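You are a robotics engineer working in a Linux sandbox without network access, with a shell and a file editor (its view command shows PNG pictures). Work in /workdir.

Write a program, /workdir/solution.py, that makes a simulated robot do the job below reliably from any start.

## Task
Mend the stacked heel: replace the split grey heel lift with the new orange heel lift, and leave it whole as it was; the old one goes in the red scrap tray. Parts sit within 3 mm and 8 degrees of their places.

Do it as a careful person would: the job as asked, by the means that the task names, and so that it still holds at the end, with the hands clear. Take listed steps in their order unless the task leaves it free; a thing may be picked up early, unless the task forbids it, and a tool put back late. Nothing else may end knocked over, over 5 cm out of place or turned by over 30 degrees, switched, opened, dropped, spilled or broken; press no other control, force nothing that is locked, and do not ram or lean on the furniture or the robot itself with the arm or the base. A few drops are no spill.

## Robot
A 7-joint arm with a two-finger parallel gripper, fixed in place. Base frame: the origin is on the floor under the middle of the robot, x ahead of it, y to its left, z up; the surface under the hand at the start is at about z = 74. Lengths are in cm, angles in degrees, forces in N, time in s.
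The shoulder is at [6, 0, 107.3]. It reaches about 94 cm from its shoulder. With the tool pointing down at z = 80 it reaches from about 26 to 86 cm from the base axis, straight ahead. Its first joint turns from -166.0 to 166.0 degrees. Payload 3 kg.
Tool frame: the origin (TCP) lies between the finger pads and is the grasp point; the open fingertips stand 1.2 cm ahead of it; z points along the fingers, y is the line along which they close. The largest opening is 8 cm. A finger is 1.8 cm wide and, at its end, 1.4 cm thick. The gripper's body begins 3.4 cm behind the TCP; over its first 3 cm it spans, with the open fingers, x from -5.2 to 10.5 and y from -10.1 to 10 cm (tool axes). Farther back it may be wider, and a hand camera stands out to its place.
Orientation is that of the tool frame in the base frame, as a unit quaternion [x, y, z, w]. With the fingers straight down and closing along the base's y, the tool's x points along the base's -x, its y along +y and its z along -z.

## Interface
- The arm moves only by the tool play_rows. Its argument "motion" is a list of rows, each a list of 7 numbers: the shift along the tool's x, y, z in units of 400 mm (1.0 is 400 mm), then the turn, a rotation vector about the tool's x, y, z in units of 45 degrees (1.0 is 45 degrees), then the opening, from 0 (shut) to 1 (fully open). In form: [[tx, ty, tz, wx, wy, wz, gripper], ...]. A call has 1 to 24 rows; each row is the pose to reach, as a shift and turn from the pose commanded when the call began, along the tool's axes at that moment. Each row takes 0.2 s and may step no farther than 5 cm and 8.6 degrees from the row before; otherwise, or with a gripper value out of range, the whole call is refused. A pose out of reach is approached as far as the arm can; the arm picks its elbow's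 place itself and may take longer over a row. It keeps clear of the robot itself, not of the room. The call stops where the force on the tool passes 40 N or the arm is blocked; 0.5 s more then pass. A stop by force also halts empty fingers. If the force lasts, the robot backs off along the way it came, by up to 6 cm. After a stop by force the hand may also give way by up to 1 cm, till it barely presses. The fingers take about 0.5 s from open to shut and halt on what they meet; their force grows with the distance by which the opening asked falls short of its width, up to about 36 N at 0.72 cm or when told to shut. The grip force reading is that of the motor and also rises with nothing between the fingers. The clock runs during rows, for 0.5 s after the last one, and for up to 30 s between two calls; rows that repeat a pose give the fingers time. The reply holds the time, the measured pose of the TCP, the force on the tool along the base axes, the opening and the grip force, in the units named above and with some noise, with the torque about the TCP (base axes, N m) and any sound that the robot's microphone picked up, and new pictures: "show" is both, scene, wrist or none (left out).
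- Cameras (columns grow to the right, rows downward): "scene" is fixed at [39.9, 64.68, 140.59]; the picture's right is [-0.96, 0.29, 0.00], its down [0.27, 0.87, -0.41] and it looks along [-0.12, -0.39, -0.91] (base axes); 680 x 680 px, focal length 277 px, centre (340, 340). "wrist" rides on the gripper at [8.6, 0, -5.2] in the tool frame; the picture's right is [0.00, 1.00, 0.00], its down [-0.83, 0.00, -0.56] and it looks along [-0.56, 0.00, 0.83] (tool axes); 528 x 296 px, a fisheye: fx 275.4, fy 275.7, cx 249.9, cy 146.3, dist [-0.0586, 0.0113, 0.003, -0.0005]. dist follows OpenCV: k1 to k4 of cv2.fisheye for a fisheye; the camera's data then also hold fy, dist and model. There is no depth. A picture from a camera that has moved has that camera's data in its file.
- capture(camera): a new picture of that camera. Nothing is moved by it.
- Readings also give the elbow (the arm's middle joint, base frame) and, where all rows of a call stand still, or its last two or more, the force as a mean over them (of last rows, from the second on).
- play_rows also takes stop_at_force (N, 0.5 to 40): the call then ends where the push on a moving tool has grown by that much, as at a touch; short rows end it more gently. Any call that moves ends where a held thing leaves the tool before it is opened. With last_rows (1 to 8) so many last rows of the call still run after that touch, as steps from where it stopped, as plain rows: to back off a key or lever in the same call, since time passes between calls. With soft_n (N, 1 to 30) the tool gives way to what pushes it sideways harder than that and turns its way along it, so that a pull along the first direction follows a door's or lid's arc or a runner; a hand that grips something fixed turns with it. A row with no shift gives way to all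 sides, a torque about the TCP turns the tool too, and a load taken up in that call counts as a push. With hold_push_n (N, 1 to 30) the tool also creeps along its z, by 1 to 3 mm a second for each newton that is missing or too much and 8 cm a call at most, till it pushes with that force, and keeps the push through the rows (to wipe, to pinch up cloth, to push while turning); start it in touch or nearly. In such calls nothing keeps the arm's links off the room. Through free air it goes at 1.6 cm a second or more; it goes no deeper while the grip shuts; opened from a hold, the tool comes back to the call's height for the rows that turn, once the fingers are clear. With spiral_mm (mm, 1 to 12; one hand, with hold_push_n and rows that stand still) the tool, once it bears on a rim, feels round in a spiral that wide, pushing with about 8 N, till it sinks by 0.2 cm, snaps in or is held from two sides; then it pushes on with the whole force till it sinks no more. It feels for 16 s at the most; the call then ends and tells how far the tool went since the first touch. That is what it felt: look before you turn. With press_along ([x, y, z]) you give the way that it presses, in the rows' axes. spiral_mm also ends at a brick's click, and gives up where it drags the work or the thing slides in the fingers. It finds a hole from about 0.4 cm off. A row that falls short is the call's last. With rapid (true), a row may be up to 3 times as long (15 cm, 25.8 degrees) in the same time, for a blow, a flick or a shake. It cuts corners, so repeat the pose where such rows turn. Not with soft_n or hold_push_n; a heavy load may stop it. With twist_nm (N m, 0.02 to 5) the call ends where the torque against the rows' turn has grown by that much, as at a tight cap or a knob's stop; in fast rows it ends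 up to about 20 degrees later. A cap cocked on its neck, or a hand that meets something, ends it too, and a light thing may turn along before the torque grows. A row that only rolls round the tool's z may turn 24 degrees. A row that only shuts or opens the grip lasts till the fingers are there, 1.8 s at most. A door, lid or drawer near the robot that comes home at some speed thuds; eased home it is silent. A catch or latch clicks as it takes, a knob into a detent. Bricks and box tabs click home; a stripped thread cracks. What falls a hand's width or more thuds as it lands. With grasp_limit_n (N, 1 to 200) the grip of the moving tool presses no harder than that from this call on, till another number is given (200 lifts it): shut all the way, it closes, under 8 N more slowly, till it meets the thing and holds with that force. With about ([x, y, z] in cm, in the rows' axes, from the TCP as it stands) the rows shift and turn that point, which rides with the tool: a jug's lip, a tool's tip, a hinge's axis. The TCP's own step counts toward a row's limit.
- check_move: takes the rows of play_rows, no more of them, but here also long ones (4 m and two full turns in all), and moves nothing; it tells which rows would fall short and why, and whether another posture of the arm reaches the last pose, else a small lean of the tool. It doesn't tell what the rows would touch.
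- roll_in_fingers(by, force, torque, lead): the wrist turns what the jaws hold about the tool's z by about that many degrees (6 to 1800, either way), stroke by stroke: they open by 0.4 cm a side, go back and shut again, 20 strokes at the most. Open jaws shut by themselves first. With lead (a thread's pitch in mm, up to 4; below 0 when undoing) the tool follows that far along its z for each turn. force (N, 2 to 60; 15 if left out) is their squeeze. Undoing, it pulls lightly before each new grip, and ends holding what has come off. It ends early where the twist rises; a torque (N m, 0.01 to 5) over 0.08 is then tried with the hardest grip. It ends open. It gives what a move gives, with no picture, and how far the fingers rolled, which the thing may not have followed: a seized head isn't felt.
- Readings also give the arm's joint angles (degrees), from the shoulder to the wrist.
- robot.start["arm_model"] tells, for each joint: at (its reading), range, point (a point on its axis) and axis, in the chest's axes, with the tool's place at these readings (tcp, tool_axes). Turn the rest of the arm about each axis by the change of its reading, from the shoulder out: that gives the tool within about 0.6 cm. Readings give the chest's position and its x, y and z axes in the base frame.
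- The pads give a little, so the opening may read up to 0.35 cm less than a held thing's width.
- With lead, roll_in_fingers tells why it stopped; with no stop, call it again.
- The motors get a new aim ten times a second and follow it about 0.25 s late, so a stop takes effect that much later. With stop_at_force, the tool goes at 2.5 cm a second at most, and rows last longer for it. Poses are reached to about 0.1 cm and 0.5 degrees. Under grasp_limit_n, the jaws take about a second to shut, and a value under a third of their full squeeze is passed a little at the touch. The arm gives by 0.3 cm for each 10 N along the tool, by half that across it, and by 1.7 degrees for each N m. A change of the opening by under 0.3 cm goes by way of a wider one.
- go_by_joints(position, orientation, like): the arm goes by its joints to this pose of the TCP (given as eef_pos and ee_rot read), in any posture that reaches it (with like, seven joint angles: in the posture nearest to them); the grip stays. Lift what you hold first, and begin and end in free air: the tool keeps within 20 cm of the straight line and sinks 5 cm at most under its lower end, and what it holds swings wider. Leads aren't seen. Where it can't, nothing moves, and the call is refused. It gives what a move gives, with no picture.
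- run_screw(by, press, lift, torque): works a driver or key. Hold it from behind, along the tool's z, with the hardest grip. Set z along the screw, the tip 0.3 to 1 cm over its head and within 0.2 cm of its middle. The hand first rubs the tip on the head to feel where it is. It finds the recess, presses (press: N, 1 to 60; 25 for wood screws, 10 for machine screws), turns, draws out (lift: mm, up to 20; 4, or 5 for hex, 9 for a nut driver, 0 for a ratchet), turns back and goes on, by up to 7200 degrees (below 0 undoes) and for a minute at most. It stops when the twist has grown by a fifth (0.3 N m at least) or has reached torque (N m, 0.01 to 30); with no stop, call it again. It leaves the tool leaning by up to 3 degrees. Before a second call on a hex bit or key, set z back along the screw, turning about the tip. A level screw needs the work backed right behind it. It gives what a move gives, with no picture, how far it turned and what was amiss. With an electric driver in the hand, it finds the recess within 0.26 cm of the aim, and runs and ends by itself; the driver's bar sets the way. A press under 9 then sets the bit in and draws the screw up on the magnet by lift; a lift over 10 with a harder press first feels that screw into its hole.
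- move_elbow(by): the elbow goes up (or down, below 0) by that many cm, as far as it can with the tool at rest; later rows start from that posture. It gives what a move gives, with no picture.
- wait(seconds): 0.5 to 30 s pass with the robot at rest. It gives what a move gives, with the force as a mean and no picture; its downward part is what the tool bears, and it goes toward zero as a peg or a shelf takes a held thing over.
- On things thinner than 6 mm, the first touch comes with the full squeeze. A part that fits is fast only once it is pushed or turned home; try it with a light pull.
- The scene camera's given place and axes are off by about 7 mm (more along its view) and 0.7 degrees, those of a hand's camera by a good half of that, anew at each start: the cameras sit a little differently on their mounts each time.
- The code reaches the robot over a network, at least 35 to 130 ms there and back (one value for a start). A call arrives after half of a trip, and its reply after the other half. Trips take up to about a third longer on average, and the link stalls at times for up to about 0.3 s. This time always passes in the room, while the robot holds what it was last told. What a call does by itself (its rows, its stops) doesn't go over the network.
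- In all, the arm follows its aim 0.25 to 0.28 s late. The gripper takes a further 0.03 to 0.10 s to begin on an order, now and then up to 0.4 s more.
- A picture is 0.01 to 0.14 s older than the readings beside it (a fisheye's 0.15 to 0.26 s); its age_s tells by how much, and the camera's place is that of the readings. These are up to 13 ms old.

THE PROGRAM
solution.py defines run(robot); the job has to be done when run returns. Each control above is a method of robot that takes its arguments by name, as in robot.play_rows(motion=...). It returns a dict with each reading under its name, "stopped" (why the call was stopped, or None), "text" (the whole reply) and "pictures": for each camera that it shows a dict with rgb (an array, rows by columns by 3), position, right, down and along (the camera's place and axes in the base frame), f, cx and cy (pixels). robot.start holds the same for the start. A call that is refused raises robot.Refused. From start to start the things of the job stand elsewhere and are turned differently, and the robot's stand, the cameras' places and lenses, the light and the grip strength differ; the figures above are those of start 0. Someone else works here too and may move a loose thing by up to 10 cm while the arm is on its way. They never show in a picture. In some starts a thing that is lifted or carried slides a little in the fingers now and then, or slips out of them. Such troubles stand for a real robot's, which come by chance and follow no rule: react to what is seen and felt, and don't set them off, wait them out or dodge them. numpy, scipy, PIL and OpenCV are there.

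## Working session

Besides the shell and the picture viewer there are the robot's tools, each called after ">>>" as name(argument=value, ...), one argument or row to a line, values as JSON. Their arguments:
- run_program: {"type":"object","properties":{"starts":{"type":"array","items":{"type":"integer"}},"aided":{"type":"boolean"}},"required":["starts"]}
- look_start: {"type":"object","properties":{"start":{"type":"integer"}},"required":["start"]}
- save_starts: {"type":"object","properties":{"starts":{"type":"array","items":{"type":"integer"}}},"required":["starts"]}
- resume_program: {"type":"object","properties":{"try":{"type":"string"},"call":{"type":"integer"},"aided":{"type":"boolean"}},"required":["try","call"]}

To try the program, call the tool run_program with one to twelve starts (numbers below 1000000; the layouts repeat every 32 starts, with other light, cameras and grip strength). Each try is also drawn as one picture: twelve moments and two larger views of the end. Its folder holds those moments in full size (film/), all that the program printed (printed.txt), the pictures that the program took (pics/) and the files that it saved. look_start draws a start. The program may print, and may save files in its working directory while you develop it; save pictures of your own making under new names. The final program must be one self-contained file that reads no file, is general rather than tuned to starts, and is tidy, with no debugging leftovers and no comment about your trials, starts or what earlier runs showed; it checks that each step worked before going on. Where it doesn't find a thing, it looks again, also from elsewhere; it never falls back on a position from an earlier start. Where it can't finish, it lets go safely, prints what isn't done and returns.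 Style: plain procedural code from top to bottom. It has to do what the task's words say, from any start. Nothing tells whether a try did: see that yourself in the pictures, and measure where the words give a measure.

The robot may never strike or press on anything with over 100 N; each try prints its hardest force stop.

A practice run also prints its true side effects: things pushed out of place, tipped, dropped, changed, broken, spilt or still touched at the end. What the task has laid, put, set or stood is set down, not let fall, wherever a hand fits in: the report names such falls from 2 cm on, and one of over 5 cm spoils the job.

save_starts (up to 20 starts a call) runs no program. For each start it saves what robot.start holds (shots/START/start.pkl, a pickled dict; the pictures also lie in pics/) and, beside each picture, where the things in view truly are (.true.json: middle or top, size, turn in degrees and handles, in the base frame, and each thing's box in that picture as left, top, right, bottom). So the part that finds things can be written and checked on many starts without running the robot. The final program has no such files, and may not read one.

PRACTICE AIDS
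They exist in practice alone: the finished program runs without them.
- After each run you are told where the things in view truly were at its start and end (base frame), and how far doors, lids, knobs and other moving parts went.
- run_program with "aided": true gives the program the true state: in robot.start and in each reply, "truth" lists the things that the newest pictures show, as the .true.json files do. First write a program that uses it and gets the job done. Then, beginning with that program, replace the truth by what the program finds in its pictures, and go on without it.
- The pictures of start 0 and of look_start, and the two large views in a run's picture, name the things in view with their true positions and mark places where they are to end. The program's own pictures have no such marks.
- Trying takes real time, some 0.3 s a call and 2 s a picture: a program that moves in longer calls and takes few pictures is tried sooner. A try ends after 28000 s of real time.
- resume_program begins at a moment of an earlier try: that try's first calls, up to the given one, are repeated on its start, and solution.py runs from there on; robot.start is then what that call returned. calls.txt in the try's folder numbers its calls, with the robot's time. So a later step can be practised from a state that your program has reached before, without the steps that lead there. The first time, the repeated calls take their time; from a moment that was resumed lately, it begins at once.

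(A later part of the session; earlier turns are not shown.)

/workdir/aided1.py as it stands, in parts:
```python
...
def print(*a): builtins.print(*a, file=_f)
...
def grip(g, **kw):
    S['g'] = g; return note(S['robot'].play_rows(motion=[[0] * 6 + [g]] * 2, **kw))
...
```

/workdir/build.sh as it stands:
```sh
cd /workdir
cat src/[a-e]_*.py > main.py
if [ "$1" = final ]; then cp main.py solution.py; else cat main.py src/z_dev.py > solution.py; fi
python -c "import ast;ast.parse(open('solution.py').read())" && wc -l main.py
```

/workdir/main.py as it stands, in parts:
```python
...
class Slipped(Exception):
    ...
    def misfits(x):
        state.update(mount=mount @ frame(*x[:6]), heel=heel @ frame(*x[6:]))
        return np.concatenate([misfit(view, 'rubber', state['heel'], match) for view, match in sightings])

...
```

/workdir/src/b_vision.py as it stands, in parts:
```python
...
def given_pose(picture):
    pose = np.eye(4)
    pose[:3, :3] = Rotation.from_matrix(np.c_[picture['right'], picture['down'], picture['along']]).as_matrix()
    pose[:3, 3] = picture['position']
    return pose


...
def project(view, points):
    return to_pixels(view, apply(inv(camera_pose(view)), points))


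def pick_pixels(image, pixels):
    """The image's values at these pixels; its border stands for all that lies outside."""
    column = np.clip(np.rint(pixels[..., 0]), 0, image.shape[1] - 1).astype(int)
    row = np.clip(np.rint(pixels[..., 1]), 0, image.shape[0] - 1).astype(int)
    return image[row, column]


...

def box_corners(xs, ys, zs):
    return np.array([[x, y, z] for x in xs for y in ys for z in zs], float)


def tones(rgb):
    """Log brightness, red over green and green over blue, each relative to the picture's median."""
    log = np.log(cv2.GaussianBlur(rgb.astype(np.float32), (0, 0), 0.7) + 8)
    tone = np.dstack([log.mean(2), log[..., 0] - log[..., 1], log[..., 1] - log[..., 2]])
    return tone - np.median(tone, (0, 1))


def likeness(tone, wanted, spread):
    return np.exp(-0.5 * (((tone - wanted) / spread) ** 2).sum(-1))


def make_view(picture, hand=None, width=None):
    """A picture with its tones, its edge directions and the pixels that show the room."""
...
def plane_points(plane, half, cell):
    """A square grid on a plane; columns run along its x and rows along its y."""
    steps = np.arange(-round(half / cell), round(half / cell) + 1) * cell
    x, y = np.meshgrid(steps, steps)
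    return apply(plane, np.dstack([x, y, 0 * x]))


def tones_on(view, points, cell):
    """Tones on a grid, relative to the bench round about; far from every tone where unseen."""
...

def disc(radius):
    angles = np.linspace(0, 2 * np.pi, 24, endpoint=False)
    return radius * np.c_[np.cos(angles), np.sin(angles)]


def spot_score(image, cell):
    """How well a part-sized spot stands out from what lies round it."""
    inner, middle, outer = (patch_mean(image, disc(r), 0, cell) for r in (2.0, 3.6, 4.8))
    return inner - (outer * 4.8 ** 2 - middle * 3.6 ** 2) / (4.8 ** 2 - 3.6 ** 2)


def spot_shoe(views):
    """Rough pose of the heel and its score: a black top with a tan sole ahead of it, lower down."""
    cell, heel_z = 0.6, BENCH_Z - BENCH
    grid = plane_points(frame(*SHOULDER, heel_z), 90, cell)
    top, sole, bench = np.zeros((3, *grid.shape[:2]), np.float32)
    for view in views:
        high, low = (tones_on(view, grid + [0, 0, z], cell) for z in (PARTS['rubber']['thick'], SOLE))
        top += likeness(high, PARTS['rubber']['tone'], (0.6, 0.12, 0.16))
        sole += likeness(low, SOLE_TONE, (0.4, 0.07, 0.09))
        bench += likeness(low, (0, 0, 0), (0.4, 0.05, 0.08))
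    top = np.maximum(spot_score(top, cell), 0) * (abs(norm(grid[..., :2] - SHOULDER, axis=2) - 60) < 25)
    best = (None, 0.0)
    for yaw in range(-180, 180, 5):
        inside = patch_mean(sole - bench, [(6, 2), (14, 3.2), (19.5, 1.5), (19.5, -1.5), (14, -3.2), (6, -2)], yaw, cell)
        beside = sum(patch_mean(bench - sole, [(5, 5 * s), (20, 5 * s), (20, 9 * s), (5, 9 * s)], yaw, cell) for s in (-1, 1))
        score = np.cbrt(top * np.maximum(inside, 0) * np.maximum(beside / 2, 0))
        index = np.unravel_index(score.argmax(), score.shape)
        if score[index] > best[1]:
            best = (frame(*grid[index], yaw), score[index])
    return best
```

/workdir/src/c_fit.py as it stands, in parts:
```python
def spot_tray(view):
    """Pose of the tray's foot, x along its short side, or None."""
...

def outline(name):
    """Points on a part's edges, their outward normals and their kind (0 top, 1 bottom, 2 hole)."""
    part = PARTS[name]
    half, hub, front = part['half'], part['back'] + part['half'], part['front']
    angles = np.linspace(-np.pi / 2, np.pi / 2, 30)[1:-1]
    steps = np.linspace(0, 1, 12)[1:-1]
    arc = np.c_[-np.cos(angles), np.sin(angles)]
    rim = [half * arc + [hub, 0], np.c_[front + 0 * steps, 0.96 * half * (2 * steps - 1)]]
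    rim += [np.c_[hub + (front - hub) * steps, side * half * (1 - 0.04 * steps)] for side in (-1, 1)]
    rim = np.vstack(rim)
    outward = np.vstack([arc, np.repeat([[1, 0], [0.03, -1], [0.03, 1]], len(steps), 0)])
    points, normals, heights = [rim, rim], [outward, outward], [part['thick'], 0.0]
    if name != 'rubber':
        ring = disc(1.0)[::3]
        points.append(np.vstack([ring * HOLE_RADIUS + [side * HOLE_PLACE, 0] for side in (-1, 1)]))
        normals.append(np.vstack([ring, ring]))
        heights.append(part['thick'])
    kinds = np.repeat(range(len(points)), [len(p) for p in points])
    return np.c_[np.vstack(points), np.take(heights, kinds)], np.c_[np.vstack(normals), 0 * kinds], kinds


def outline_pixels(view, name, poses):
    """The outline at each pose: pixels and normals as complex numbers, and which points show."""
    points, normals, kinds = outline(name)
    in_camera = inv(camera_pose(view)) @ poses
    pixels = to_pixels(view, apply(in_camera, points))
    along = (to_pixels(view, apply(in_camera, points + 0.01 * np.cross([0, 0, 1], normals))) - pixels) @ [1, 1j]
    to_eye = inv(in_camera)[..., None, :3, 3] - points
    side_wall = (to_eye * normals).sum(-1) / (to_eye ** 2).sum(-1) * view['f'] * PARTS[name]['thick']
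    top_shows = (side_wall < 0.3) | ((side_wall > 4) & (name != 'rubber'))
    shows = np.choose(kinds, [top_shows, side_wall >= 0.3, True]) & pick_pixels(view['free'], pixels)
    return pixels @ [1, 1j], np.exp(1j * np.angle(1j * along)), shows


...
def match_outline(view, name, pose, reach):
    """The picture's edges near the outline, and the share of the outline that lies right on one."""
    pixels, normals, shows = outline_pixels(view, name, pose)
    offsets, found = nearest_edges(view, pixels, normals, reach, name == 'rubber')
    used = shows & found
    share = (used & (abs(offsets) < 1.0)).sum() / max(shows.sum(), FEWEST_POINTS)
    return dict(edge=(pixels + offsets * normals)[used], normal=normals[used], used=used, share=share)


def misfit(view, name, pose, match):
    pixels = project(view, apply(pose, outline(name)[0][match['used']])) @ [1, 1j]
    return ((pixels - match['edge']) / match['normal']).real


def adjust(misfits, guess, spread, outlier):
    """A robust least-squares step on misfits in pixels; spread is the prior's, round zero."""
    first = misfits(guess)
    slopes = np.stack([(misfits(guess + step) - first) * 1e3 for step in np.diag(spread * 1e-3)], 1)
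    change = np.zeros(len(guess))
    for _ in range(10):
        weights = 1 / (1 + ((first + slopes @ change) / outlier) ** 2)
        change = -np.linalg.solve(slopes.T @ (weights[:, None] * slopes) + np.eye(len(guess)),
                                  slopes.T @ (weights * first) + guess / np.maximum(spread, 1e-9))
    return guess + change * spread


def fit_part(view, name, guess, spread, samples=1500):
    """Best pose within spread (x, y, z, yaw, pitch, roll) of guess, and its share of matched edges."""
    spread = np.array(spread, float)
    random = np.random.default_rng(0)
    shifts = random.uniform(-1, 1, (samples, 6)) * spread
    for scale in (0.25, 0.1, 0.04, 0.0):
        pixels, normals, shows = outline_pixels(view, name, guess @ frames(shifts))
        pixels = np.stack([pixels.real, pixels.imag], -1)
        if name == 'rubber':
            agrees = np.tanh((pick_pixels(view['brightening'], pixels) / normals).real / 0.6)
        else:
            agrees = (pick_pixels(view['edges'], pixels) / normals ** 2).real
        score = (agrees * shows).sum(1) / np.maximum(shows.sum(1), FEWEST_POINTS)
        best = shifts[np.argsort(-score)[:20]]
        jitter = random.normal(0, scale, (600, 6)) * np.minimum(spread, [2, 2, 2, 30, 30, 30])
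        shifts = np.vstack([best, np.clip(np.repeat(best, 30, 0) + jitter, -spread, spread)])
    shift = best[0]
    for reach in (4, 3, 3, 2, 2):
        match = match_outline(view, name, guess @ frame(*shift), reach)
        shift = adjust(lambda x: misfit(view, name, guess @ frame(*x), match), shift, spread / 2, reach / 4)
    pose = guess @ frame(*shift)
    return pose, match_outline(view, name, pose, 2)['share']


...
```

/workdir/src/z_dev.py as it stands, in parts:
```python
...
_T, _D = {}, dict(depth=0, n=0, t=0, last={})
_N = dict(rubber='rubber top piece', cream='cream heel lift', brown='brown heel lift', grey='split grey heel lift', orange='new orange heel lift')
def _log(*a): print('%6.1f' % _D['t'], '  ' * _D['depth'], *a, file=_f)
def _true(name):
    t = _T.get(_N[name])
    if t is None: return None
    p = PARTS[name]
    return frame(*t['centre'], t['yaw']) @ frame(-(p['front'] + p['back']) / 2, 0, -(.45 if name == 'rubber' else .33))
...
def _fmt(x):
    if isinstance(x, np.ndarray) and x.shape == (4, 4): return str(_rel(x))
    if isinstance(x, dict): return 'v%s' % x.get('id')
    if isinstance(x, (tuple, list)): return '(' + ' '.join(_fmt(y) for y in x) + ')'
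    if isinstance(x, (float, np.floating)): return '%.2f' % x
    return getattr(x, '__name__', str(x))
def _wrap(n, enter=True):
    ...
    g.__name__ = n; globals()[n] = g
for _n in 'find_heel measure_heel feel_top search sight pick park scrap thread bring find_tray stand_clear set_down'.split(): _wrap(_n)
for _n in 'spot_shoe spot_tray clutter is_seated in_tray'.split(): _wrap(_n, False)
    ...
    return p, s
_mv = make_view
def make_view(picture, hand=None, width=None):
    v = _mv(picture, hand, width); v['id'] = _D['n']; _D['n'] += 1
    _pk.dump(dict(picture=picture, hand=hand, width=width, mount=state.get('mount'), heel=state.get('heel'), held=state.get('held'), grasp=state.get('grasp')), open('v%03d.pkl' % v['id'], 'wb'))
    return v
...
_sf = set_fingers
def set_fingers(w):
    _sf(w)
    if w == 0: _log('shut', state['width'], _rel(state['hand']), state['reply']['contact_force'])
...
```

View /workdir/v/a.png

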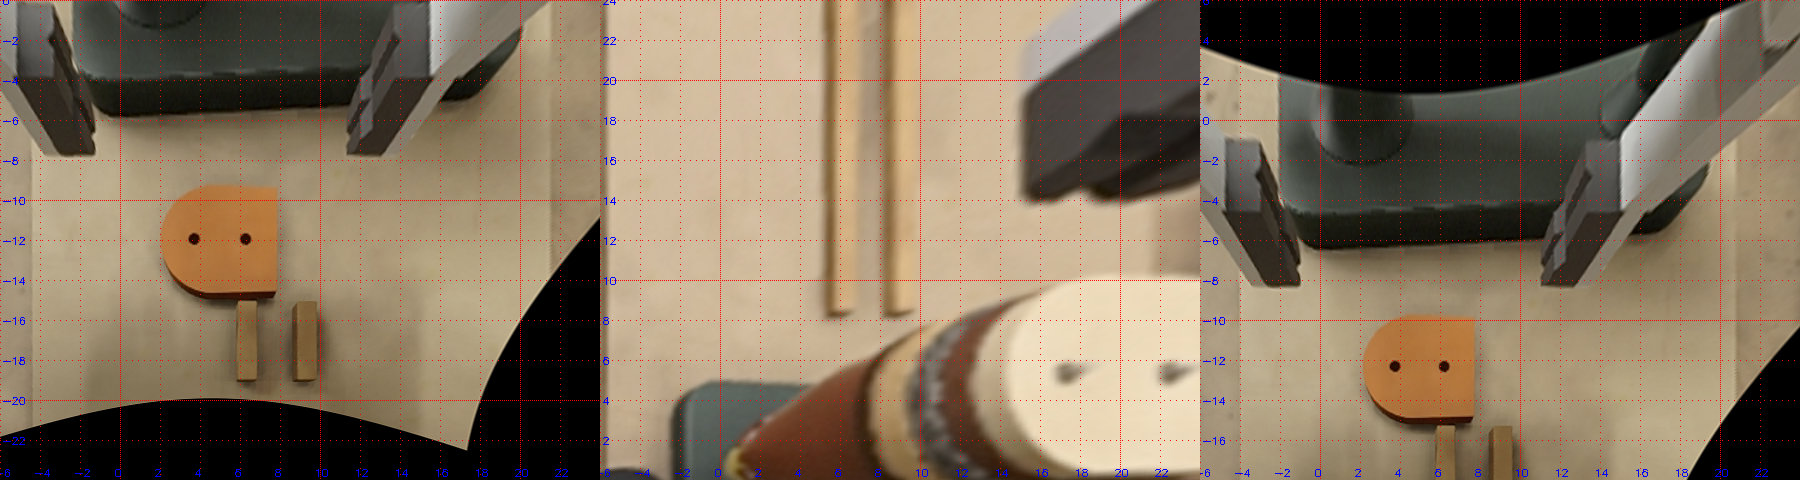

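```bash
cd /workdir; cat > src/a_head.py <<'EOF'
"""Mend a stacked heel: unstack it, scrap the split grey lift, restack it with the orange one.

Lengths are in cm and angles in degrees; poses are 4 x 4 matrices in the base frame.
A part's frame lies on its lower face between its two holes, x towards its flat front, z up.
The heel's frame is that of the rubber top piece in its place.
The hand's frame is the tool's, turned so that x points away from the camera and z up the fingers.
A grasp is the hand's pose in the part's frame.
"""
import cv2
import numpy as np
from numpy.linalg import inv, norm
from scipy.ndimage import gaussian_filter, gaussian_filter1d, map_coordinates
from scipy.spatial.transform import Rotation

# Each part's outline and the height of its seat in the heel's frame.
PARTS = {
    'rubber': dict(back=-2.67, front=2.85, half=2.35, thick=0.87, seat=0.0),
    'cream': dict(back=-2.79, front=2.89, half=2.475, thick=0.68, seat=-0.7),
    'brown': dict(back=-2.91, front=2.89, half=2.6, thick=0.68, seat=-1.4),
    'grey': dict(back=-3.03, front=2.89, half=2.72, thick=0.68, seat=-2.1),
    'orange': dict(back=-3.03, front=2.89, half=2.72, thick=0.68, seat=-2.1),
}
HOLES, HOLE_RADIUS = np.array([[-1.3, 0.0], [1.3, 0.0]]), 0.28
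TRAY_HALF, TRAY_RIM, TRAY_FLOOR = (5.0, 6.0), 2.8, 0.4

# Colours against the bench's wood: log brightness, log red over green, log green over blue.
TONES = {
    'rubber': (-1.6, -0.14, -0.23), 'cream': (0.4, -0.03, 0.02), 'brown': (-0.7, 0.28, 0.1),
    'grey': (-0.3, -0.09, -0.13), 'orange': (-0.3, 0.42, 0.5), 'beige': (0.0, 0.07, 0.17),
    'sole': (-0.2, 0.12, 0.12), 'tray': (-0.7, 0.9, -0.1),
}
UNSEEN = np.float32(9)

# The shoe on its stand and board, in the heel's frame: heights, and boxes as x0, y0, x1, y1, top.
PIN_TIPS, SOLE, BOARD, BENCH = 0.4, -2.8, -13.95, -14.85
SHOE = [(-3.3, -1.6, 3.0, 1.6, 0.9), (-2.4, -2.9, 3.0, 2.9, 0.9), (3.0, -2.9, 9.0, 2.9, SOLE), (9.0, -3.9, 21.3, 3.9, SOLE)]
FIXTURE = SHOE + [
    (-2.2, -4.5, 19.5, 4.5, BOARD + 1.3),
    (5.7, 8.4, 6.7, 34.0, BOARD + 0.8), (8.5, 8.4, 9.6, 34.0, BOARD + 0.8),
    (5.7, -19.0, 6.8, -15.0, BOARD + 0.8), (8.5, -19.0, 9.6, -15.0, BOARD + 0.8),
    (-5.3, -36.0, 22.8, 36.0, BOARD), (-99.0, -99.0, 99.0, 99.0, BENCH),
    (26.0, -30.0, 99.0, 30.0, -8.0), (31.0, -30.0, 99.0, 30.0, 15.0),      # the leaflet behind it
]

BENCH_Z = 74.0                              # in the base frame, to begin the search with
SHOULDER = np.array([6.0, 0.0])
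TOOL_TO_HAND = np.diag([-1.0, 1.0, -1.0, 1.0])
FINGERTIP = 1.2
CARRY, CRUISE = 2.9, 4.5                    # heights of the hand over the heel, laden and empty
GRIP_FORCE = 25

state = {}


class Stuck(Exception):
    """The job cannot go on."""


class Slipped(Exception):
    """The held part has left the fingers."""


# ---------------------------------------------------------------- poses

def frames(rows):
    poses = np.tile(np.eye(4), (len(rows), 1, 1))
    poses[:, :3, :3] = Rotation.from_euler('ZYX', rows[:, 3:], degrees=True).as_matrix()
    poses[:, :3, 3] = rows[:, :3]
    return poses


def frame(x=0.0, y=0.0, z=0.0, yaw=0.0, pitch=0.0, roll=0.0):
    return frames(np.array([[x, y, z, yaw, pitch, roll]], float))[0]


def numbers(pose):
    """x, y, z, yaw, pitch and roll of a pose."""
    return np.r_[pose[:3, 3], Rotation.from_matrix(pose[:3, :3]).as_euler('ZYX', degrees=True)]


def apply(pose, points):
    return points @ np.swapaxes(pose[..., :3, :3], -1, -2) + pose[..., None, :3, 3]


def level(pose):
    return frame(*numbers(pose)[:4])


def at_height(pose, z):
    return frame(z=z - pose[2, 3]) @ pose


def height(over_heel):
    return state['heel'][2, 3] + over_heel


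def apart(a, b):
    return norm(a[:2, 3] - b[:2, 3])


def angle_between(a, b):
    return np.degrees(Rotation.from_matrix(a[:3, :3].T @ b[:3, :3]).magnitude())


def lattice(xs, ys, zs):
    return np.array([[x, y, z] for x in xs for y in ys for z in zs], float)


def circle(radius, count=24):
    angles = np.linspace(0, 2 * np.pi, count, endpoint=False)
    return radius * np.c_[np.cos(angles), np.sin(angles)]


def lifted(points, z):
    return np.c_[points, np.full(len(points), z)]


EOF
python - <<'EOF'
s=open('/workdir/src/b_vision.py').read()
a=s.index('def box_corners'); b=s.index('def tones(')
s=s[:a]+s[b:]
a=s.index('def disc('); b=s.index('def spot_score(')
s=s[:a]+s[b:]
s=s.replace('box_corners','lattice').replace('disc(r)','circle(r)').replace("PARTS['rubber']['tone']","TONES['rubber']").replace('SOLE_TONE',"TONES['sole']")
open('/workdir/src/b_vision.py','w').write(s)
s=open('/workdir/src/c_fit.py').read()
a=s.index('def outline(name)'); b=s.index('def outline_pixels')
s=s[:a]+'''def rim(name):
    """Points round a part's rim and their outward normals."""
    part = PARTS[name]
    half, hub, front = part['half'], part['back'] + part['half'], part['front']
    angles = np.linspace(-np.pi / 2, np.pi / 2, 30)[1:-1]
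    steps = np.linspace(0, 1, 12)[1:-1]
    arc = np.c_[-np.cos(angles), np.sin(angles)]
    points = [half * arc + [hub, 0], np.c_[front + 0 * steps, 0.96 * half * (2 * steps - 1)]]
    points += [np.c_[hub + (front - hub) * steps, side * half * (1 - 0.04 * steps)] for side in (-1, 1)]
    return np.vstack(points), np.vstack([arc, np.repeat([[1, 0], [0.03, -1], [0.03, 1]], len(steps), 0)])


def outline(name):
    """Points on a part's edges, their outward normals and their kind (0 top, 1 bottom, 2 hole)."""
    (points, normals), thick = rim(name), PARTS[name]['thick']
    edges = [(lifted(points, thick), normals, 0), (lifted(points, 0.0), normals, 1)]
    if name != 'rubber':
        edges += [(lifted(hole + circle(HOLE_RADIUS, 8), thick), circle(1, 8), 2) for hole in HOLES]
    points, normals, kinds = zip(*edges)
    return np.vstack(points), lifted(np.vstack(normals), 0.0), np.repeat(kinds, [len(p) for p in points])


'''+s[b:]
s=s.replace('FEWEST_POINTS','30')
a=s.index('def fit_part(')
s=s[:a]+'''def agreement(view, name, poses):
    """For each pose, how well the picture's edges run along the outline."""
    pixels, normals, shows = outline_pixels(view, name, poses)
    pixels = np.stack([pixels.real, pixels.imag], -1)
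    if name == 'rubber':
        agrees = np.tanh((pick_pixels(view['brightening'], pixels) / normals).real / 0.6)
    else:
        agrees = (pick_pixels(view['edges'], pixels) / normals ** 2).real
    return (agrees * shows).sum(1) / np.maximum(shows.sum(1), 30)


def fit_part(views, name, guess, spread, samples):
    """Best pose within spread (x, y, z, yaw, pitch, roll) of guess, and its share of matched edges."""
    spread = np.array(spread, float)
    random = np.random.default_rng(0)
    shifts = random.uniform(-1, 1, (samples, 6)) * spread
    for scale in (0.25, 0.15, 0.08, 0.04, 0.0):
        score = sum(agreement(view, name, guess @ frames(shifts)) for view in views)
        best = shifts[np.argsort(-score)[:20]]
        jitter = random.normal(0, scale, (400, 6)) * np.minimum(spread, [2, 2, 2, 30, 30, 30])
        shifts = np.vstack([best, np.clip(np.repeat(best, 20, 0) + jitter, -spread, spread)])
    shift = best[0]
    for reach in (4, 3, 3, 2, 2):
        matches = [(view, match_outline(view, name, guess @ frame(*shift), reach)) for view in views]
        shift = adjust(lambda x: misfits(matches, name, guess @ frame(*x)), shift, spread / 2, reach / 4)
    pose = guess @ frame(*shift)
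    return pose, np.mean([match_outline(view, name, pose, 2)['share'] for view in views])


def top_tone(view, name, pose, points):
    pixels = project(view, apply(pose, lifted(points, PARTS[name]['thick'])))
    return np.median(pick_pixels(view['tone'], pixels), 0)


def see_part(views, name, guess, spread, samples=2000):
    """As fit_part, but with no share at all if the colour inside the outline is another thing's."""
    pose, share = fit_part(views, name, guess, spread, samples)
    tone = top_tone(views[-1], name, pose, circle(2.0))
    colour = max(TONES, key=lambda other: likeness(tone, TONES[other], (0.8, 0.1, 0.13)))
    return pose, share * (colour == name)


def shows_holes(view, name, pose):
    """Whether both holes show as dark spots, as only the underside of the rubber has them."""
    return all(top_tone(view, name, pose, hole + circle(0.1))[0] < top_tone(view, name, pose, hole + circle(0.65))[0] - 0.2
               for hole in HOLES)


def spot_part(view, name):
    """Pose of a part that lies anywhere in the picture, on the bench or on the shoe, or None."""
    cell, best = 0.4, (None, 0.6)
    for foot, middle, half, tries in ((BOARD, -20, 45, 4), (SOLE + 1, 7, 15, 2)):
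        grid = plane_points(state['heel'] @ frame(middle, 0, foot + PARTS[name]['thick']), half, cell)
        alike = likeness(tones_on(view, grid, cell), TONES[name], (0.45, 0.13, 0.18))
        score = spot_score(alike.astype(np.float32), cell)
        for _ in range(tries):
            index = np.unravel_index(score.argmax(), score.shape)
            if score[index] < 0.1 or best[1] > 0.8:
                break
            found = see_part([view], name, frame(*grid[index][:2], height(foot)), (1.5, 1.5, 1.2, 180, 0, 0), 6000)
            if 0.25 < found[1] < 0.8:
                found = max(found, see_part([view], name, found[0], ASKEW, 6000), key=lambda fit: fit[1])
            best = max(best, found, key=lambda fit: fit[1])
            score[norm(grid - grid[index], axis=2) < 3] = 0
    return best[0]


'''
a=s.index('def misfit('); b=s.index('def adjust')
s=s[:a]+'''def misfits(matches, name, pose):
    """Distances in pixels from the outline at this pose to the edges matched in each view."""
    points = apply(pose, outline(name)[0])
    return np.concatenate([((project(view, points[match['used']]) @ [1, 1j] - match['edge']) / match['normal']).real
                           for view, match in matches])


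'''+s[b:]
s=s.replace('def adjust(misfits,','def adjust(errors,').replace('step on misfits in pixels','step on errors in pixels').replace('first = misfits(guess)','first = errors(guess)').replace('(misfits(guess + step)','(errors(guess + step)')
open('/workdir/src/c_fit.py','w').write(s)
s=open('/workdir/src/a_head.py').read()
s=s.replace("GRIP_FORCE = 25\n","GRIP_FORCE = 25\nASKEW = (1.0, 1.0, 1.2, 12, 25, 25)         # how far a part that does not lie flat may be from a flat fit\n")
open('/workdir/src/a_head.py','w').write(s)
EOF
cat > src/d_move.py <<'EOF'
# ---------------------------------------------------------------- moving

def note(reply):
    """Keep a reply's readings; raises Slipped if the held part is gone."""
    tool = np.eye(4)
    tool[:3, :3] = Rotation.from_quat(reply['ee_rot']).as_matrix()
    tool[:3, 3] = reply['eef_pos']
    state.update(hand=tool @ TOOL_TO_HAND, width=reply['width'], reply=reply)
    for line in reply['text'].splitlines():
        if line.startswith('heard') and ('snap' in line or 'pop' in line):
            state['latched'] = line.rfind('snap') > line.rfind('pop')
    if state['held'] and (reply['width'] < 3.5 or 'left the tool' in (reply['stopped'] or '')):
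        state['held'] = None
        raise Slipped
    return reply


def heading(pose):
    """The hand's yaw from the arm's direction, unwrapped as the wrist can turn."""
    x, y = pose[:2, 3] - SHOULDER
    return (numbers(pose)[3] - np.degrees(np.arctan2(y, x)) + 135) % 360 - 135


def row_to(goal):
    """Shift and turn from the hand's pose to goal, in the axes and units of a row."""
    step = TOOL_TO_HAND @ inv(state['hand']) @ goal @ TOOL_TO_HAND
    turn = Rotation.from_matrix(step[:3, :3]).as_rotvec(degrees=True)
    return np.r_[step[:3, 3] / 40, turn / 45]


def play(rows, **options):
    motion = [[*map(float, row), state['opening']] for row in rows]
    return note(state['robot'].play_rows(motion=motion, **options))


def halfway(goal):
    """A pose on the way to goal that makes the wrist turn the way that it can."""
    middle = (numbers(state['hand']) + numbers(goal)) / 2
    middle[3] += (heading(state['hand']) + heading(goal)) / 2 - heading(frame(*middle))
    return frame(*middle)


def move(goal, step=None, **options):
    """Go straight to goal, step cm a row; True if nothing stopped the hand."""
    step = step or (1.5 if state['held'] else 3.5)
    if abs(heading(goal) - heading(state['hand'])) > 150 and not move(halfway(goal), step, **options):
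        return False
    for _ in range(8):
        row = row_to(goal)
        count = int(max(norm(row[:3]) * 40 / step, norm(row[3:]) * 45 / 7.5)) + 1
        if play([row * (k + 1) / count for k in range(min(count, 24))], **options)['stopped']:
            return False
        if count <= 24:
            return True
    return False


def settle(goal):
    """Close in on a goal that is near; True on arrival."""
    for _ in range(4):
        if norm(goal[:3, 3] - state['hand'][:3, 3]) < 0.08 and angle_between(goal, state['hand']) < 0.8:
            break
        if not move(goal, stop_at_force=10):
            break
    return norm(goal[:3, 3] - state['hand'][:3, 3]) < 0.25


def lower(z, force=4, step=0.15, **options):
    """Go straight down to z or to a touch; True at a touch."""
    return not move(at_height(state['hand'], z), step, stop_at_force=force, **options)


def go_up(by, step=None):
    move(frame(z=by) @ state['hand'], step)


def travel(goal):
    """Go to goal over the top of everything on the bench; True on arrival."""
    z = height(CARRY if state['held'] else CRUISE)
    if apart(goal, state['hand']) > 2.5 or angle_between(goal, state['hand']) > 15:
        if state['hand'][2, 3] < z - 0.3:
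            go_up(z - state['hand'][2, 3])
        if goal[2, 3] < z - 0.3 and not move(at_height(goal, z)):
            return False
    if goal[2, 3] < state['hand'][2, 3] - 1 and clearance(goal, state['width']) < 1.5:
        return move(goal, 0.5, stop_at_force=6)
    return move(goal)


def reachable(goal):
    if not -105 < heading(goal) < 195:
        return False
    rows = [[*map(float, row_to(pose)), state['opening']] for pose in (halfway(goal), goal)]
    text = state['robot'].check_move(motion=rows)['text']
    return 'fall short' not in text or 'another posture' in text


def set_fingers(width, force=GRIP_FORCE):
    state['opening'] = float(np.clip(width / 8, 0, 1))
    play(np.zeros((2, 6)), grasp_limit_n=force)


def look():
    """A wrist picture from where the hand stands, once it is at rest."""
    picture = play(np.zeros((1, 6)), show='wrist')['pictures']['wrist']
    return make_view(picture, state['hand'], state['width'])


def clearance(hands, width, but=None):
    """Least gap between the hand and what stands on the bench, apart from the part called but.

    The fingertips may come down right on to what is under them.
    """
    points = [lattice((-2.1, 2.1), np.linspace(-10.2, 10.2, 15), (3.5, 10)),
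              lattice((3.7, 5.3), (-1.8, 0, 1.8), (3.5, 8)),
              lattice((-7.2, -8.2, -9.2, -10.3), (-1.7, -0.6, 0.6, 1.7), [4.1]), lattice([-11.2], (-1.7, 1.7), [6.3]),
              lattice((-3.2, 3.2), (-6, -9), [11]), lifted(circle(4.7, 12), 11), lifted(circle(5.5, 12), 19)]
    for side in (-1, 1):
        points += [lattice((-0.9, 0, 0.9), side * (width / 2 + np.array([0, 0.75, 1.5])), [0.45 - FINGERTIP]),
                   lattice((-0.9, 0.9), [side * (width / 2 + 2.7)], [2.2])]
    points = apply(hands, np.vstack(points))
    things = [(state['heel'], FIXTURE)]
    things += [(level(pose), [(-2.9, -2.6, 2.9, 2.6, PARTS[name]['thick'])])
               for name, pose in state['places'].items() if name != but]
    if state['tray'] is not None:
        x, y = TRAY_HALF
        walls = ((-x, -y, 0.3 - x, y), (x - 0.3, -y, x, y), (-x, -y, x, 0.3 - y), (-x, y - 0.3, x, y))
        things.append((state['tray'], [(*wall, TRAY_RIM) for wall in walls]))
    return np.min([gap_to(apply(inv(pose), points), boxes) for pose, boxes in things], 0)


def gap_to(points, boxes):
    x, y, z = np.moveaxis(points, -1, 0)
    return np.min([np.max([x0 - x, x - x1, y0 - y, y - y1, z - top], 0).min(-1) for x0, y0, x1, y1, top in boxes], 0)


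EOF
cat > src/e_job.py <<'EOF'
# ---------------------------------------------------------------- finding the heel

def find_heel():
    """Find the shoe in the pictures, looking from other places until the wrist camera confirms it."""
    robot = state['robot']
    views = [make_view(robot.start['pictures']['scene']),
             make_view(robot.start['pictures']['wrist'], state['hand'], state['width'])]
    high = max(state['hand'][2, 3], BENCH_Z + 34)
    first = numbers(state['hand'])[3] - heading(state['hand'])
    for turn in (0, 25, -25, 50, -50, None):
        heel, score = spot_shoe(views)
        if score > 0.5:
            state['heel'] = heel
            move(at_height(heel @ frame(-12), max(height(16), high - 8)))
            closer, score = spot_shoe([look()])
            if score > 0.35 and apart(closer, heel) < 5:
                state['heel'] = closer
                return
        if turn is not None:
            move(frame(*SHOULDER, high, first + turn) @ frame(45))
            views = [make_view(robot.capture(camera='scene')['pictures']['scene']), look()]
    raise Stuck('the shoe was not found')


def measure_heel():
    """Fit the heel's pose and the wrist camera's mount to pictures of the rubber from all round."""
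    heel, spread, matches = state['heel'], (2.5, 2.5, 1.0, 15, 0, 0), []
    for stand in ((-4, 0, 15, 0), (3, 0, 10, 0), (0, 6, 7, 0), (0, 0, 5, 50), (0, 0, 5, 0), (0, 0, 5, -50), (0, -6, 7, 0)):
        move(heel @ frame(*stand))
        view = look()
        pose, share = see_part([view], 'rubber', heel, spread, 4000)
        if share > 0.55:
            if not matches:
                heel, spread = at_height(pose, height(0)), (1.6, 1.6, 1.0, 6, 1, 1)
            matches.append((view, match_outline(view, 'rubber', pose, 2)))
    if len(matches) < 5:
        raise Stuck('the rubber top piece was not seen well enough')
    mount, shift = state['mount'], np.zeros(10)

    def errors(x):
        state.update(mount=mount @ frame(*x[:6]), heel=heel @ frame(*x[6:]))
        return misfits(matches, 'rubber', state['heel'])

    for reach in (None, None, 3, 2, 2):
        if reach:
            matches = [(view, match_outline(view, 'rubber', state['heel'], reach)) for view, _ in matches]
        shift = adjust(errors, shift, np.array([0.5, 0.5, 0.5, 0.6, 0.6, 0.6, 2, 2, 1, 5]), 0.7 if reach else 3)
        errors(shift)
    if np.median([match['share'] for _, match in matches]) < 0.7:
        raise Stuck('the pictures of the heel do not agree')
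    error = feel_top(4, 1.5)
    if error is None:
        raise Stuck('the top of the heel was not felt')
    state['mount'] = frame(z=error) @ state['mount']
    state['heel'] = frame(z=error) @ state['heel']


def feel_top(force, doubt):
    """Press on the rubber with shut fingers; how much higher than expected it is, or None."""
    top = PARTS['rubber']['thick'] + FINGERTIP
    travel(state['heel'] @ frame(z=CRUISE))
    set_fingers(0)
    settle(state['heel'] @ frame(z=top + doubt))
    touched = lower(height(top - doubt), force)
    error = state['hand'][2, 3] - height(top)
    go_up(CRUISE - top)
    set_fingers(8)
    return error if touched else None


# ---------------------------------------------------------------- finding loose things

def overviews():
    """Pictures of the bench from one place after another, beginning near the hand."""
    heel, hand = state['heel'], state['hand']
    here = frame(*hand[:3, 3], numbers(heel)[3]) @ frame(-6)
    stands = [heel @ frame(x, y) for x, y in ((0, -20), (-15, -15), (-15, 15), (0, 20), (-4, 0), (-28, 0),
                                              (-28, -28), (-28, 28), (9, -11), (9, 11), (-10, -38), (-10, 38))]
    for stand in [here] + sorted(stands, key=lambda stand: apart(stand, here)):
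        stand = at_height(stand, height(9))
        if reachable(stand) and travel(stand):
            yield look()


def find_tray():
    for view in overviews():
        state['tray'] = spot_tray(view)
        if state['tray'] is not None:
            return
    raise Stuck('the scrap tray was not found')


def search(name):
    """Look over the bench for a part; returns the view that shows it."""
    state['places'].pop(name, None)
    for view in overviews():
        pose = spot_part(view, name)
        if pose is not None:
            state['places'][name] = pose
            return view
    raise Stuck(f'the {name} part was not found')


def sight(name):
    """Bring the open hand near a part and find its pose and its upper side from there."""
    earlier = None
    for _ in range(8):
        if name not in state['places']:
            earlier = search(name)
        guess = state['places'][name]
        plan = plan_grasp(name)
        if plan is None or not travel(frame(z=4.5) @ guess @ plan[0]):
            travel(at_height(frame(*guess[:3, 3], numbers(state['heel'])[3]), height(CRUISE)))
        view = look()
        pose, share = see_part([view], name, level(guess), (1.0, 1.0, 0.8, 12, 0, 0))
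        if share < 0.85:
            askew = see_part([view] if earlier is None else [earlier, view], name, guess, ASKEW, 6000)
            if askew[1] > share + 0.05:
                pose, share = askew
        if share < 0.6:
            pose = spot_part(view, name)
        if pose is None:
            del state['places'][name]
            continue
        state['places'][name], earlier = pose, view
        if share >= 0.6 and apart(pose, guess) < 1.0 and angle_between(pose, guess) < 10:
            state['upturned'][name] = name == 'rubber' and shows_holes(view, name, pose)
            return
    raise Stuck(f'the {name} part was not seen well enough')


def seat(name):
    return state['heel'] @ frame(z=PARTS[name]['seat'])


def is_seated(name):
    pose = state['places'][name]
    return (apart(pose, seat(name)) < 0.3 and abs(pose[2, 3] - seat(name)[2, 3]) < 0.3
            and angle_between(pose, seat(name)) < 5 and not state['upturned'].get(name))


def is_aside(name):
    """Whether a part lies on the bench or the board, out of the way of the tray and other parts."""
    pose = state['places'][name]
    others = [other for key, other in state['places'].items() if key != name]
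    return pose[2, 3] < height(SOLE - 5) and apart(pose, state['tray']) > 10 and all(apart(pose, other) > 7 for other in others)


def is_scrapped(name):
    pose = state['places'][name]
    if apart(pose, state['tray']) > 15 or pose[2, 3] > height(SOLE - 5):
        return False
    go_up(height(CRUISE) - state['hand'][2, 3])
    state['tray'] = spot_tray(look())
    if state['tray'] is None:
        find_tray()
    x, y, z = (inv(state['tray']) @ pose)[:3, 3]
    return abs(x) < TRAY_HALF[0] - 2 and abs(y) < TRAY_HALF[1] - 2 and z < TRAY_FLOOR + 0.7


# ---------------------------------------------------------------- picking

def make_grasp(turn, ahead, lean, aside=0.0):
    """The grasp that has the fingertips' lowest corner just over the part's lower face."""
    z = FINGERTIP * np.cos(np.radians(lean)) + 0.9 * abs(np.sin(np.radians(lean))) + 0.08
    return frame(yaw=turn) @ frame(ahead, aside, z, 0, lean)


def pinch(name, turn, ahead):
    """Width and middle of a part between the pads, and how far they are from meeting it squarely."""
    points, normals = (values @ frame(yaw=turn)[:2, :2] for values in rim(name))
    under = np.flatnonzero(abs(points[:, 0] - ahead) < 0.8)
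    left, right = under[points[under, 1].argmax()], under[points[under, 1].argmin()]
    skew = [0.0 if abs(points[k, 0] - ahead) < 0.5 else np.degrees(np.arcsin(abs(normals[k, 0]))) for k in (left, right)]
    shift = max(abs(points[left, 0] - points[right, 0]) - 1.0, 0)
    return points[left, 1] - points[right, 1], (points[left, 1] + points[right, 1]) / 2, max(skew) + 10 * shift


def plan_grasp(name):
    """The grasp to use, the part's width in it and whether it is the one wanted; or None.

    The wanted grasp is the one for threading or, of an upturned part, for turning it over.
    Any other only serves to lay the part where the wanted one is free.
    """
    pose, width = state['places'][name], 2 * PARTS[name]['half']
    wanted = make_grasp(180, -2.0, -20) if state['upturned'].get(name) else make_grasp(0, 0.7, 0)
    if is_seated(name):
        return wanted, width, True
    options = [(-1.0, wanted, width)]
    for turn in range(-170, 190, 10):
        for ahead in (0.0, -0.9, -1.7):
            across, middle, skew = pinch(name, turn, ahead)
            if skew < 25:
                options += [(skew / 20 + abs(lean) / 50 - ahead / 4, make_grasp(turn, ahead - lean / -60, lean, middle), across)
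                            for lean in (0, -12, -22, -30, 15, 30)]
    ranked = []
    for cost, grasp, across in options:
        gap = clearance(pose @ grasp, min(across + 1.2, 8), name)
        if gap > 0.1:
            failures = sum(angle_between(grasp, failed) < 25 for failed in state['failed'])
            ranked.append((cost + 4 * max(0.45 - gap, 0) + 0.7 * failures, grasp, across))
    for _, grasp, across in sorted(ranked, key=lambda option: option[0])[:60]:
        if reachable(pose @ grasp):
            return grasp, across, grasp is wanted
    return None


def pick(name, grasp, width):
    """Take a part from where it was just seen; True once it is in the fingers and lifted."""
    stacked = is_seated(name)
    pose = seat(name) if stacked else state['places'][name]
    goal = pose @ grasp
    good = travel(frame(z=4.5) @ goal)
    if good:
        set_fingers(width + 1.3)
        good = travel(frame(z=1.4) @ goal) and settle(frame(z=1.4) @ goal)
    if good and stacked:
        good = not lower(goal[2, 3], step=0.3) and settle(goal)
    elif good:
        if lower(goal[2, 3] - 0.1):
            go_up(0.08)
        good = state['hand'][2, 3] < goal[2, 3] + 0.4
    if good:
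        set_fingers(0)
        good = -0.35 < state['width'] - width < 0.12 if stacked else 4.2 < state['width'] < width + 0.6
    if not good:
        state['failed'].append(grasp)
        set_fingers(max(width, state['width']) + 1.3)
        go_up(4, 1.0)
        return False
    del state['places'][name]
    state.update(held=name, hold=inv(state['hand']) @ pose, failed=[])
    if pose[2, 3] > height(SOLE - 1):
        go_up(max(height(PIN_TIPS + 0.5) - pose[2, 3], 1.0), 0.5)
    else:
        go_up(1.2, 0.5)
        leave_shoe()
    return True


def held_pose():
    return state['hand'] @ state['hold']


def leave_shoe():
    """Draw a held part out from under the shoe."""
    points = apply(inv(state['heel']) @ held_pose(), outline(state['held'])[0])
    gap = gap_to(points, SHOE)
    if gap < 1.0:
        x, y = points[:, :2].mean(0)
        away = state['heel'][:3, :3] @ [x - np.clip(x, 0, 18), y, 0]
        move(frame(*away / norm(away) * (1.5 - gap)) @ state['hand'], 0.4, stop_at_force=10)


# ---------------------------------------------------------------- placing

def look_in_hand(spread=(1.0, 0.3, 0.15, 3, 7, 2)):
    """Measure how the held part sits in the fingers; the view, and whether it was seen there."""
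    view = look()
    pose, share = see_part([view], state['held'], held_pose(), spread, 3000)
    if share > 0.55:
        state['hold'] = inv(state['hand']) @ pose
    return view, share > 0.55


def let_go(gap=1.0):
    state['places'][state['held']] = level(held_pose())
    state['held'] = None
    set_fingers(state['width'] + gap)
    go_up(3.5, 1.0)


def set_down(goal, gap=1.0):
    """Lower the held part to a touch at goal and let go; False if it meets something higher up."""
    hand = goal @ inv(state['hold'])
    if not travel(frame(z=3.5) @ hand):
        return False
    lower(hand[2, 3] + 0.7, step=0.4) or lower(hand[2, 3] - 1.2)
    if held_pose()[2, 3] > goal[2, 3] + 0.7:
        go_up(3)
        return False
    let_go(gap)
    return True


def clutter(view, spot):
    """Share of the bench round a spot that does not look bare."""
    tone = tones_on(view, plane_points(spot, 20, 0.5), 0.5)[30:51, 30:51].reshape(-1, 3)
    seen = tone[tone[:, 0] != UNSEEN]
    return (abs(seen) > (0.4, 0.1, 0.15)).any(1).mean() if len(seen) > 200 else 1.0


def free_spots():
    """Spots on the bench in front of the shoe with no known part on them."""
    spots = [state['heel'] @ frame(x, y, BENCH) for x in (-14, -21) for y in (-10, 10, 0, 20, -20, 30, -30)]
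    return [spot for spot in spots if all(apart(spot, pose) > 8.5 for pose in state['places'].values())]


def park():
    """Lay the held part on a bare spot of the bench, turned so that it is easy to take again."""
    name = state['held']
    upturned = state['upturned'].get(name)
    for spot in free_spots():
        for yaw in (-90, -135, 90, 180) if upturned else (0, -45, 45, -90, 90):
            goal = spot @ frame(yaw=yaw)
            hands = np.array([goal @ inv(state['hold']), goal @ (make_grasp(180, -2.0, -20) if upturned else make_grasp(0, 0.7, 0))])
            if clearance(hands, 7.5).min() > 0.2 and reachable(hands[0]) and reachable(hands[1]):
                travel(at_height(hands[0], height(CARRY)))
                view, _ = look_in_hand((1.0, 1.0, 0.3, 15, 7, 7))
                if clutter(view, spot) < 0.08 and set_down(goal):
                    return
                break
    raise Stuck('no bare spot was found on the bench')


def turn_over():
    """Stand the held part on its round end and swing it over that end in a light grip."""
    name, lean = state['held'], 55
    pivot = frame(z=-0.85)
    for spot in free_spots():
        for yaw in (90, -90, 135, -45):
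            end = spot @ frame(2.5, 0, 0, yaw)
            hands = np.array([end @ frame(x, 0, z, 0, pitch) @ inv(pivot) for x, z, pitch in ((-1, 4.3, lean), (4, 2.2, 30))])
            if clearance(hands, 7.5).min() < 0.5 or not all(map(reachable, hands)):
                continue
            travel(at_height(level(hands[0]), height(CARRY + 1.5)) @ frame(pitch=-20))
            if clutter(look(), spot) > 0.08:
                break
            if not travel(frame(z=2.0) @ hands[0]) or not lower(hands[0][2, 3] - 2.0):
                break
            start = level(state['hand'] @ pivot)
            angles = np.radians(np.linspace(lean + 20, 155, 21))
            length = (start[2, 3] - height(BENCH) - 0.4 * np.cos(angles[0])) / np.sin(angles[0])
            xs, zs = -length * np.cos(angles), length * np.sin(angles) + 0.4 * abs(np.cos(angles))
            set_fingers(0, 6)
            state['held'] = None
            swing = zip(xs - xs[0], zs - zs[0] - 0.15, np.linspace(lean, 30, len(angles)))
            play([row_to(start @ frame(x, 0, z, 0, pitch) @ inv(pivot)) for x, z, pitch in swing], stop_at_force=15)
            set_fingers(7)
            go_up(4, 1.0)
            state['places'][name] = at_height(start, height(BENCH)) @ frame(2.8 - xs[0])
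            state['upturned'][name] = False
            return
    raise Stuck(f'there is no room to turn the {name} part over')


def scrap():
    """Lay the held part in the middle of the tray, the fingers opening along its long side."""
    for _ in range(8):
        if state['tray'] is None:
            find_tray()
        turn = numbers(state['hold'])[3]
        hands = [state['tray'] @ frame(0, 0, TRAY_FLOOR, yaw + turn) @ inv(state['hold']) for yaw in (0, 180)]
        hands.sort(key=lambda hand: abs(heading(hand) - heading(state['hand'])))
        hand = next((hand for hand in hands if clearance(hand, state['width']) > 0.1 and reachable(hand)), None)
        if hand is None:
            raise Stuck('the scrap tray stands out of reach')
        if apart(hand, state['hand']) < 1.5 and angle_between(hand, state['hand']) < 12 and set_down(hand @ state['hold'], 0.6):
            return
        travel(at_height(hand, height(CARRY)))
        state['tray'] = spot_tray(look_in_hand()[0])
    raise Stuck('the grey lift could not be laid in the tray')


def thread():
    """Slide the held part down the pins to its seat and let go; park it if it will not go."""
    name = state['held']
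    above = state['heel'] @ frame(z=PIN_TIPS + 0.5)
    for nudge in ((0, 0), (0, 0), (0.2, 0), (-0.2, 0), (0, 0.2), (0, -0.2)):
        travel(frame(z=0.7) @ above @ inv(state['hold']))
        if not look_in_hand()[1] and not look_in_hand((1.5, 1.0, 0.5, 15, 15, 7))[1]:
            break
        settle(above @ frame(*nudge) @ inv(state['hold']))
        goal_z = state['hand'][2, 3] + seat(name)[2, 3] - held_pose()[2, 3]
        for force in (6, 10):
            lower(goal_z - 0.7, force, 0.25, soft_n=2)
            short = state['hand'][2, 3] - goal_z
            if short < (0.4 if name != 'rubber' else 0.22 if state['latched'] or force == 10 else 0):
                return let_go()
            if held_pose()[2, 3] > height(PIN_TIPS - 0.2):
                break
        go_up(above[2, 3] - held_pose()[2, 3], 0.5)
    park()


# ---------------------------------------------------------------- the job

def bring(name, place, is_there):
    """Pick a part and place it, over again until it is seen where it belongs."""
    state['failed'] = []
    for _ in range(10):
        try:
            sight(name)
            if is_there(name):
                return
            plan = plan_grasp(name)
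            if plan is None:
                raise Stuck(f'the {name} part lies where the hand cannot take it')
            grasp, width, wanted = plan
            if not pick(name, grasp, width):
                continue
            if not wanted:
                park()
            elif state['upturned'][name]:
                turn_over()
            else:
                place()
        except Slipped:
            set_fingers(8)
    raise Stuck(f'the {name} part could not be placed')


def stand_clear():
    """Set down whatever is held, open the fingers and lift the hand away."""
    try:
        if state['held']:
            try:
                park()
            except Stuck:
                lower(height(BENCH), step=0.4)
                let_go()
    except Slipped:
        set_fingers(8)
    if 'heel' in state:
        go_up(max(height(14) - state['hand'][2, 3], 0))


def run(robot):
    state.clear()
    state.update(robot=robot, held=None, opening=1.0, latched=True, tray=None, places={}, upturned={})
    note(robot.start)
    state['mount'] = inv(state['hand']) @ given_pose(robot.start['pictures']['wrist'])
    to_do = ['take off the rubber, cream and brown parts', 'scrap the grey lift',
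             'stack the orange, brown, cream and rubber parts', 'press the rubber home']
    try:
        find_heel()
        measure_heel()
        find_tray()
        search('orange')
        for name in ('rubber', 'cream', 'brown'):
            state['places'][name] = seat(name)
            bring(name, park, is_aside)
        to_do.pop(0)
        state['places']['grey'] = seat('grey')
        bring('grey', scrap, is_scrapped)
        to_do.pop(0)
        for name in ('orange', 'brown', 'cream', 'rubber'):
            bring(name, thread, is_seated)
            del state['places'][name]
        to_do.pop(0)
        error = feel_top(12, 0.8)
        if error is None or abs(error) > 0.2 or not state['latched']:
            raise Stuck('the rubber top piece is not home')
        print('The heel is mended and the split lift is in the scrap tray.')
    except (Stuck, robot.Refused) as reason:
        print(f'Stopped: {reason}. Not done: {"; ".join(to_do)}.')
    stand_clear()
EOF
python - <<'EOF'
s=open('/workdir/src/z_dev.py').read()
a=s.index("for _n in 'find_heel"); b=s.index('_mv = make_view')
s=s[:a]+'''for _n in 'find_heel measure_heel feel_top search sight park scrap thread bring find_tray stand_clear set_down turn_over'.split(): _wrap(_n)
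for _n in 'spot_shoe spot_tray clutter is_scrapped'.split(): _wrap(_n, False)
_pick = pick
def pick(name, grasp, width):
    _log('pick', name, numbers(grasp), '%.2f gap %.2f' % (width, clearance(state['places'][name] @ grasp, width + 1.2, name)))
    r = _pick(name, grasp, width); _log('pick ->', r); return r
_sh = shows_holes
def shows_holes(view, name, pose):
    r = _sh(view, name, pose); _log('FLIP' if r else 'holes', np.array([top_tone(view, name, pose, h + circle(0.1))[0] - top_tone(view, name, pose, h + circle(0.65))[0] for h in HOLES]), _T.get(_N[name], {}).get('tilt')); return r
_fit = fit_part
def fit_part(views, name, guess, spread, samples):
    p, s = _fit(views, name, guess, spread, samples); t = _true(name); view = views[-1]
    tone = top_tone(view, name, p, circle(2.0)); col = max(TONES, key=lambda o: likeness(tone, TONES[o], (0.8, 0.1, 0.13)))
    _log('fit', _fmt(view) + '+' * (len(views) - 1), name, _fmt(p) if not state['held'] else 'H' + str(numbers(inv(view['hand']) @ p)), '%.2f' % s, col, tone, '' if t is None else 'err %s %s' % (numbers(inv(t) @ p)[:4], _T[_N[name]]['tilt']))
    _pk.dump(dict(view=view.get('id'), views=[v['id'] for v in views], name=name, guess=guess, spread=spread, samples=samples, pose=p, share=s, mount=state['mount'], heel=state['heel'], held=state['held'], true=t, tilt=_T.get(_N[name], {}).get('tilt')), open('fits.pkl', 'ab'))
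    return p, s
'''+s[b:]
s=s.replace("grasp=state.get('grasp')","hold=state.get('hold')").replace("def set_fingers(w):\n    _sf(w)","def set_fingers(w, *a):\n    _sf(w, *a)")
open('/workdir/src/z_dev.py','w').write(s)
EOF
sh build.sh; python -m pyflakes main.py 2>&1 | head; grep -rh "another posture\|other posture" runs/*/calls.txt runs/*/printed.txt | head -3
```

```text
1004 main.py
python3.13: No module named pyflakes
```

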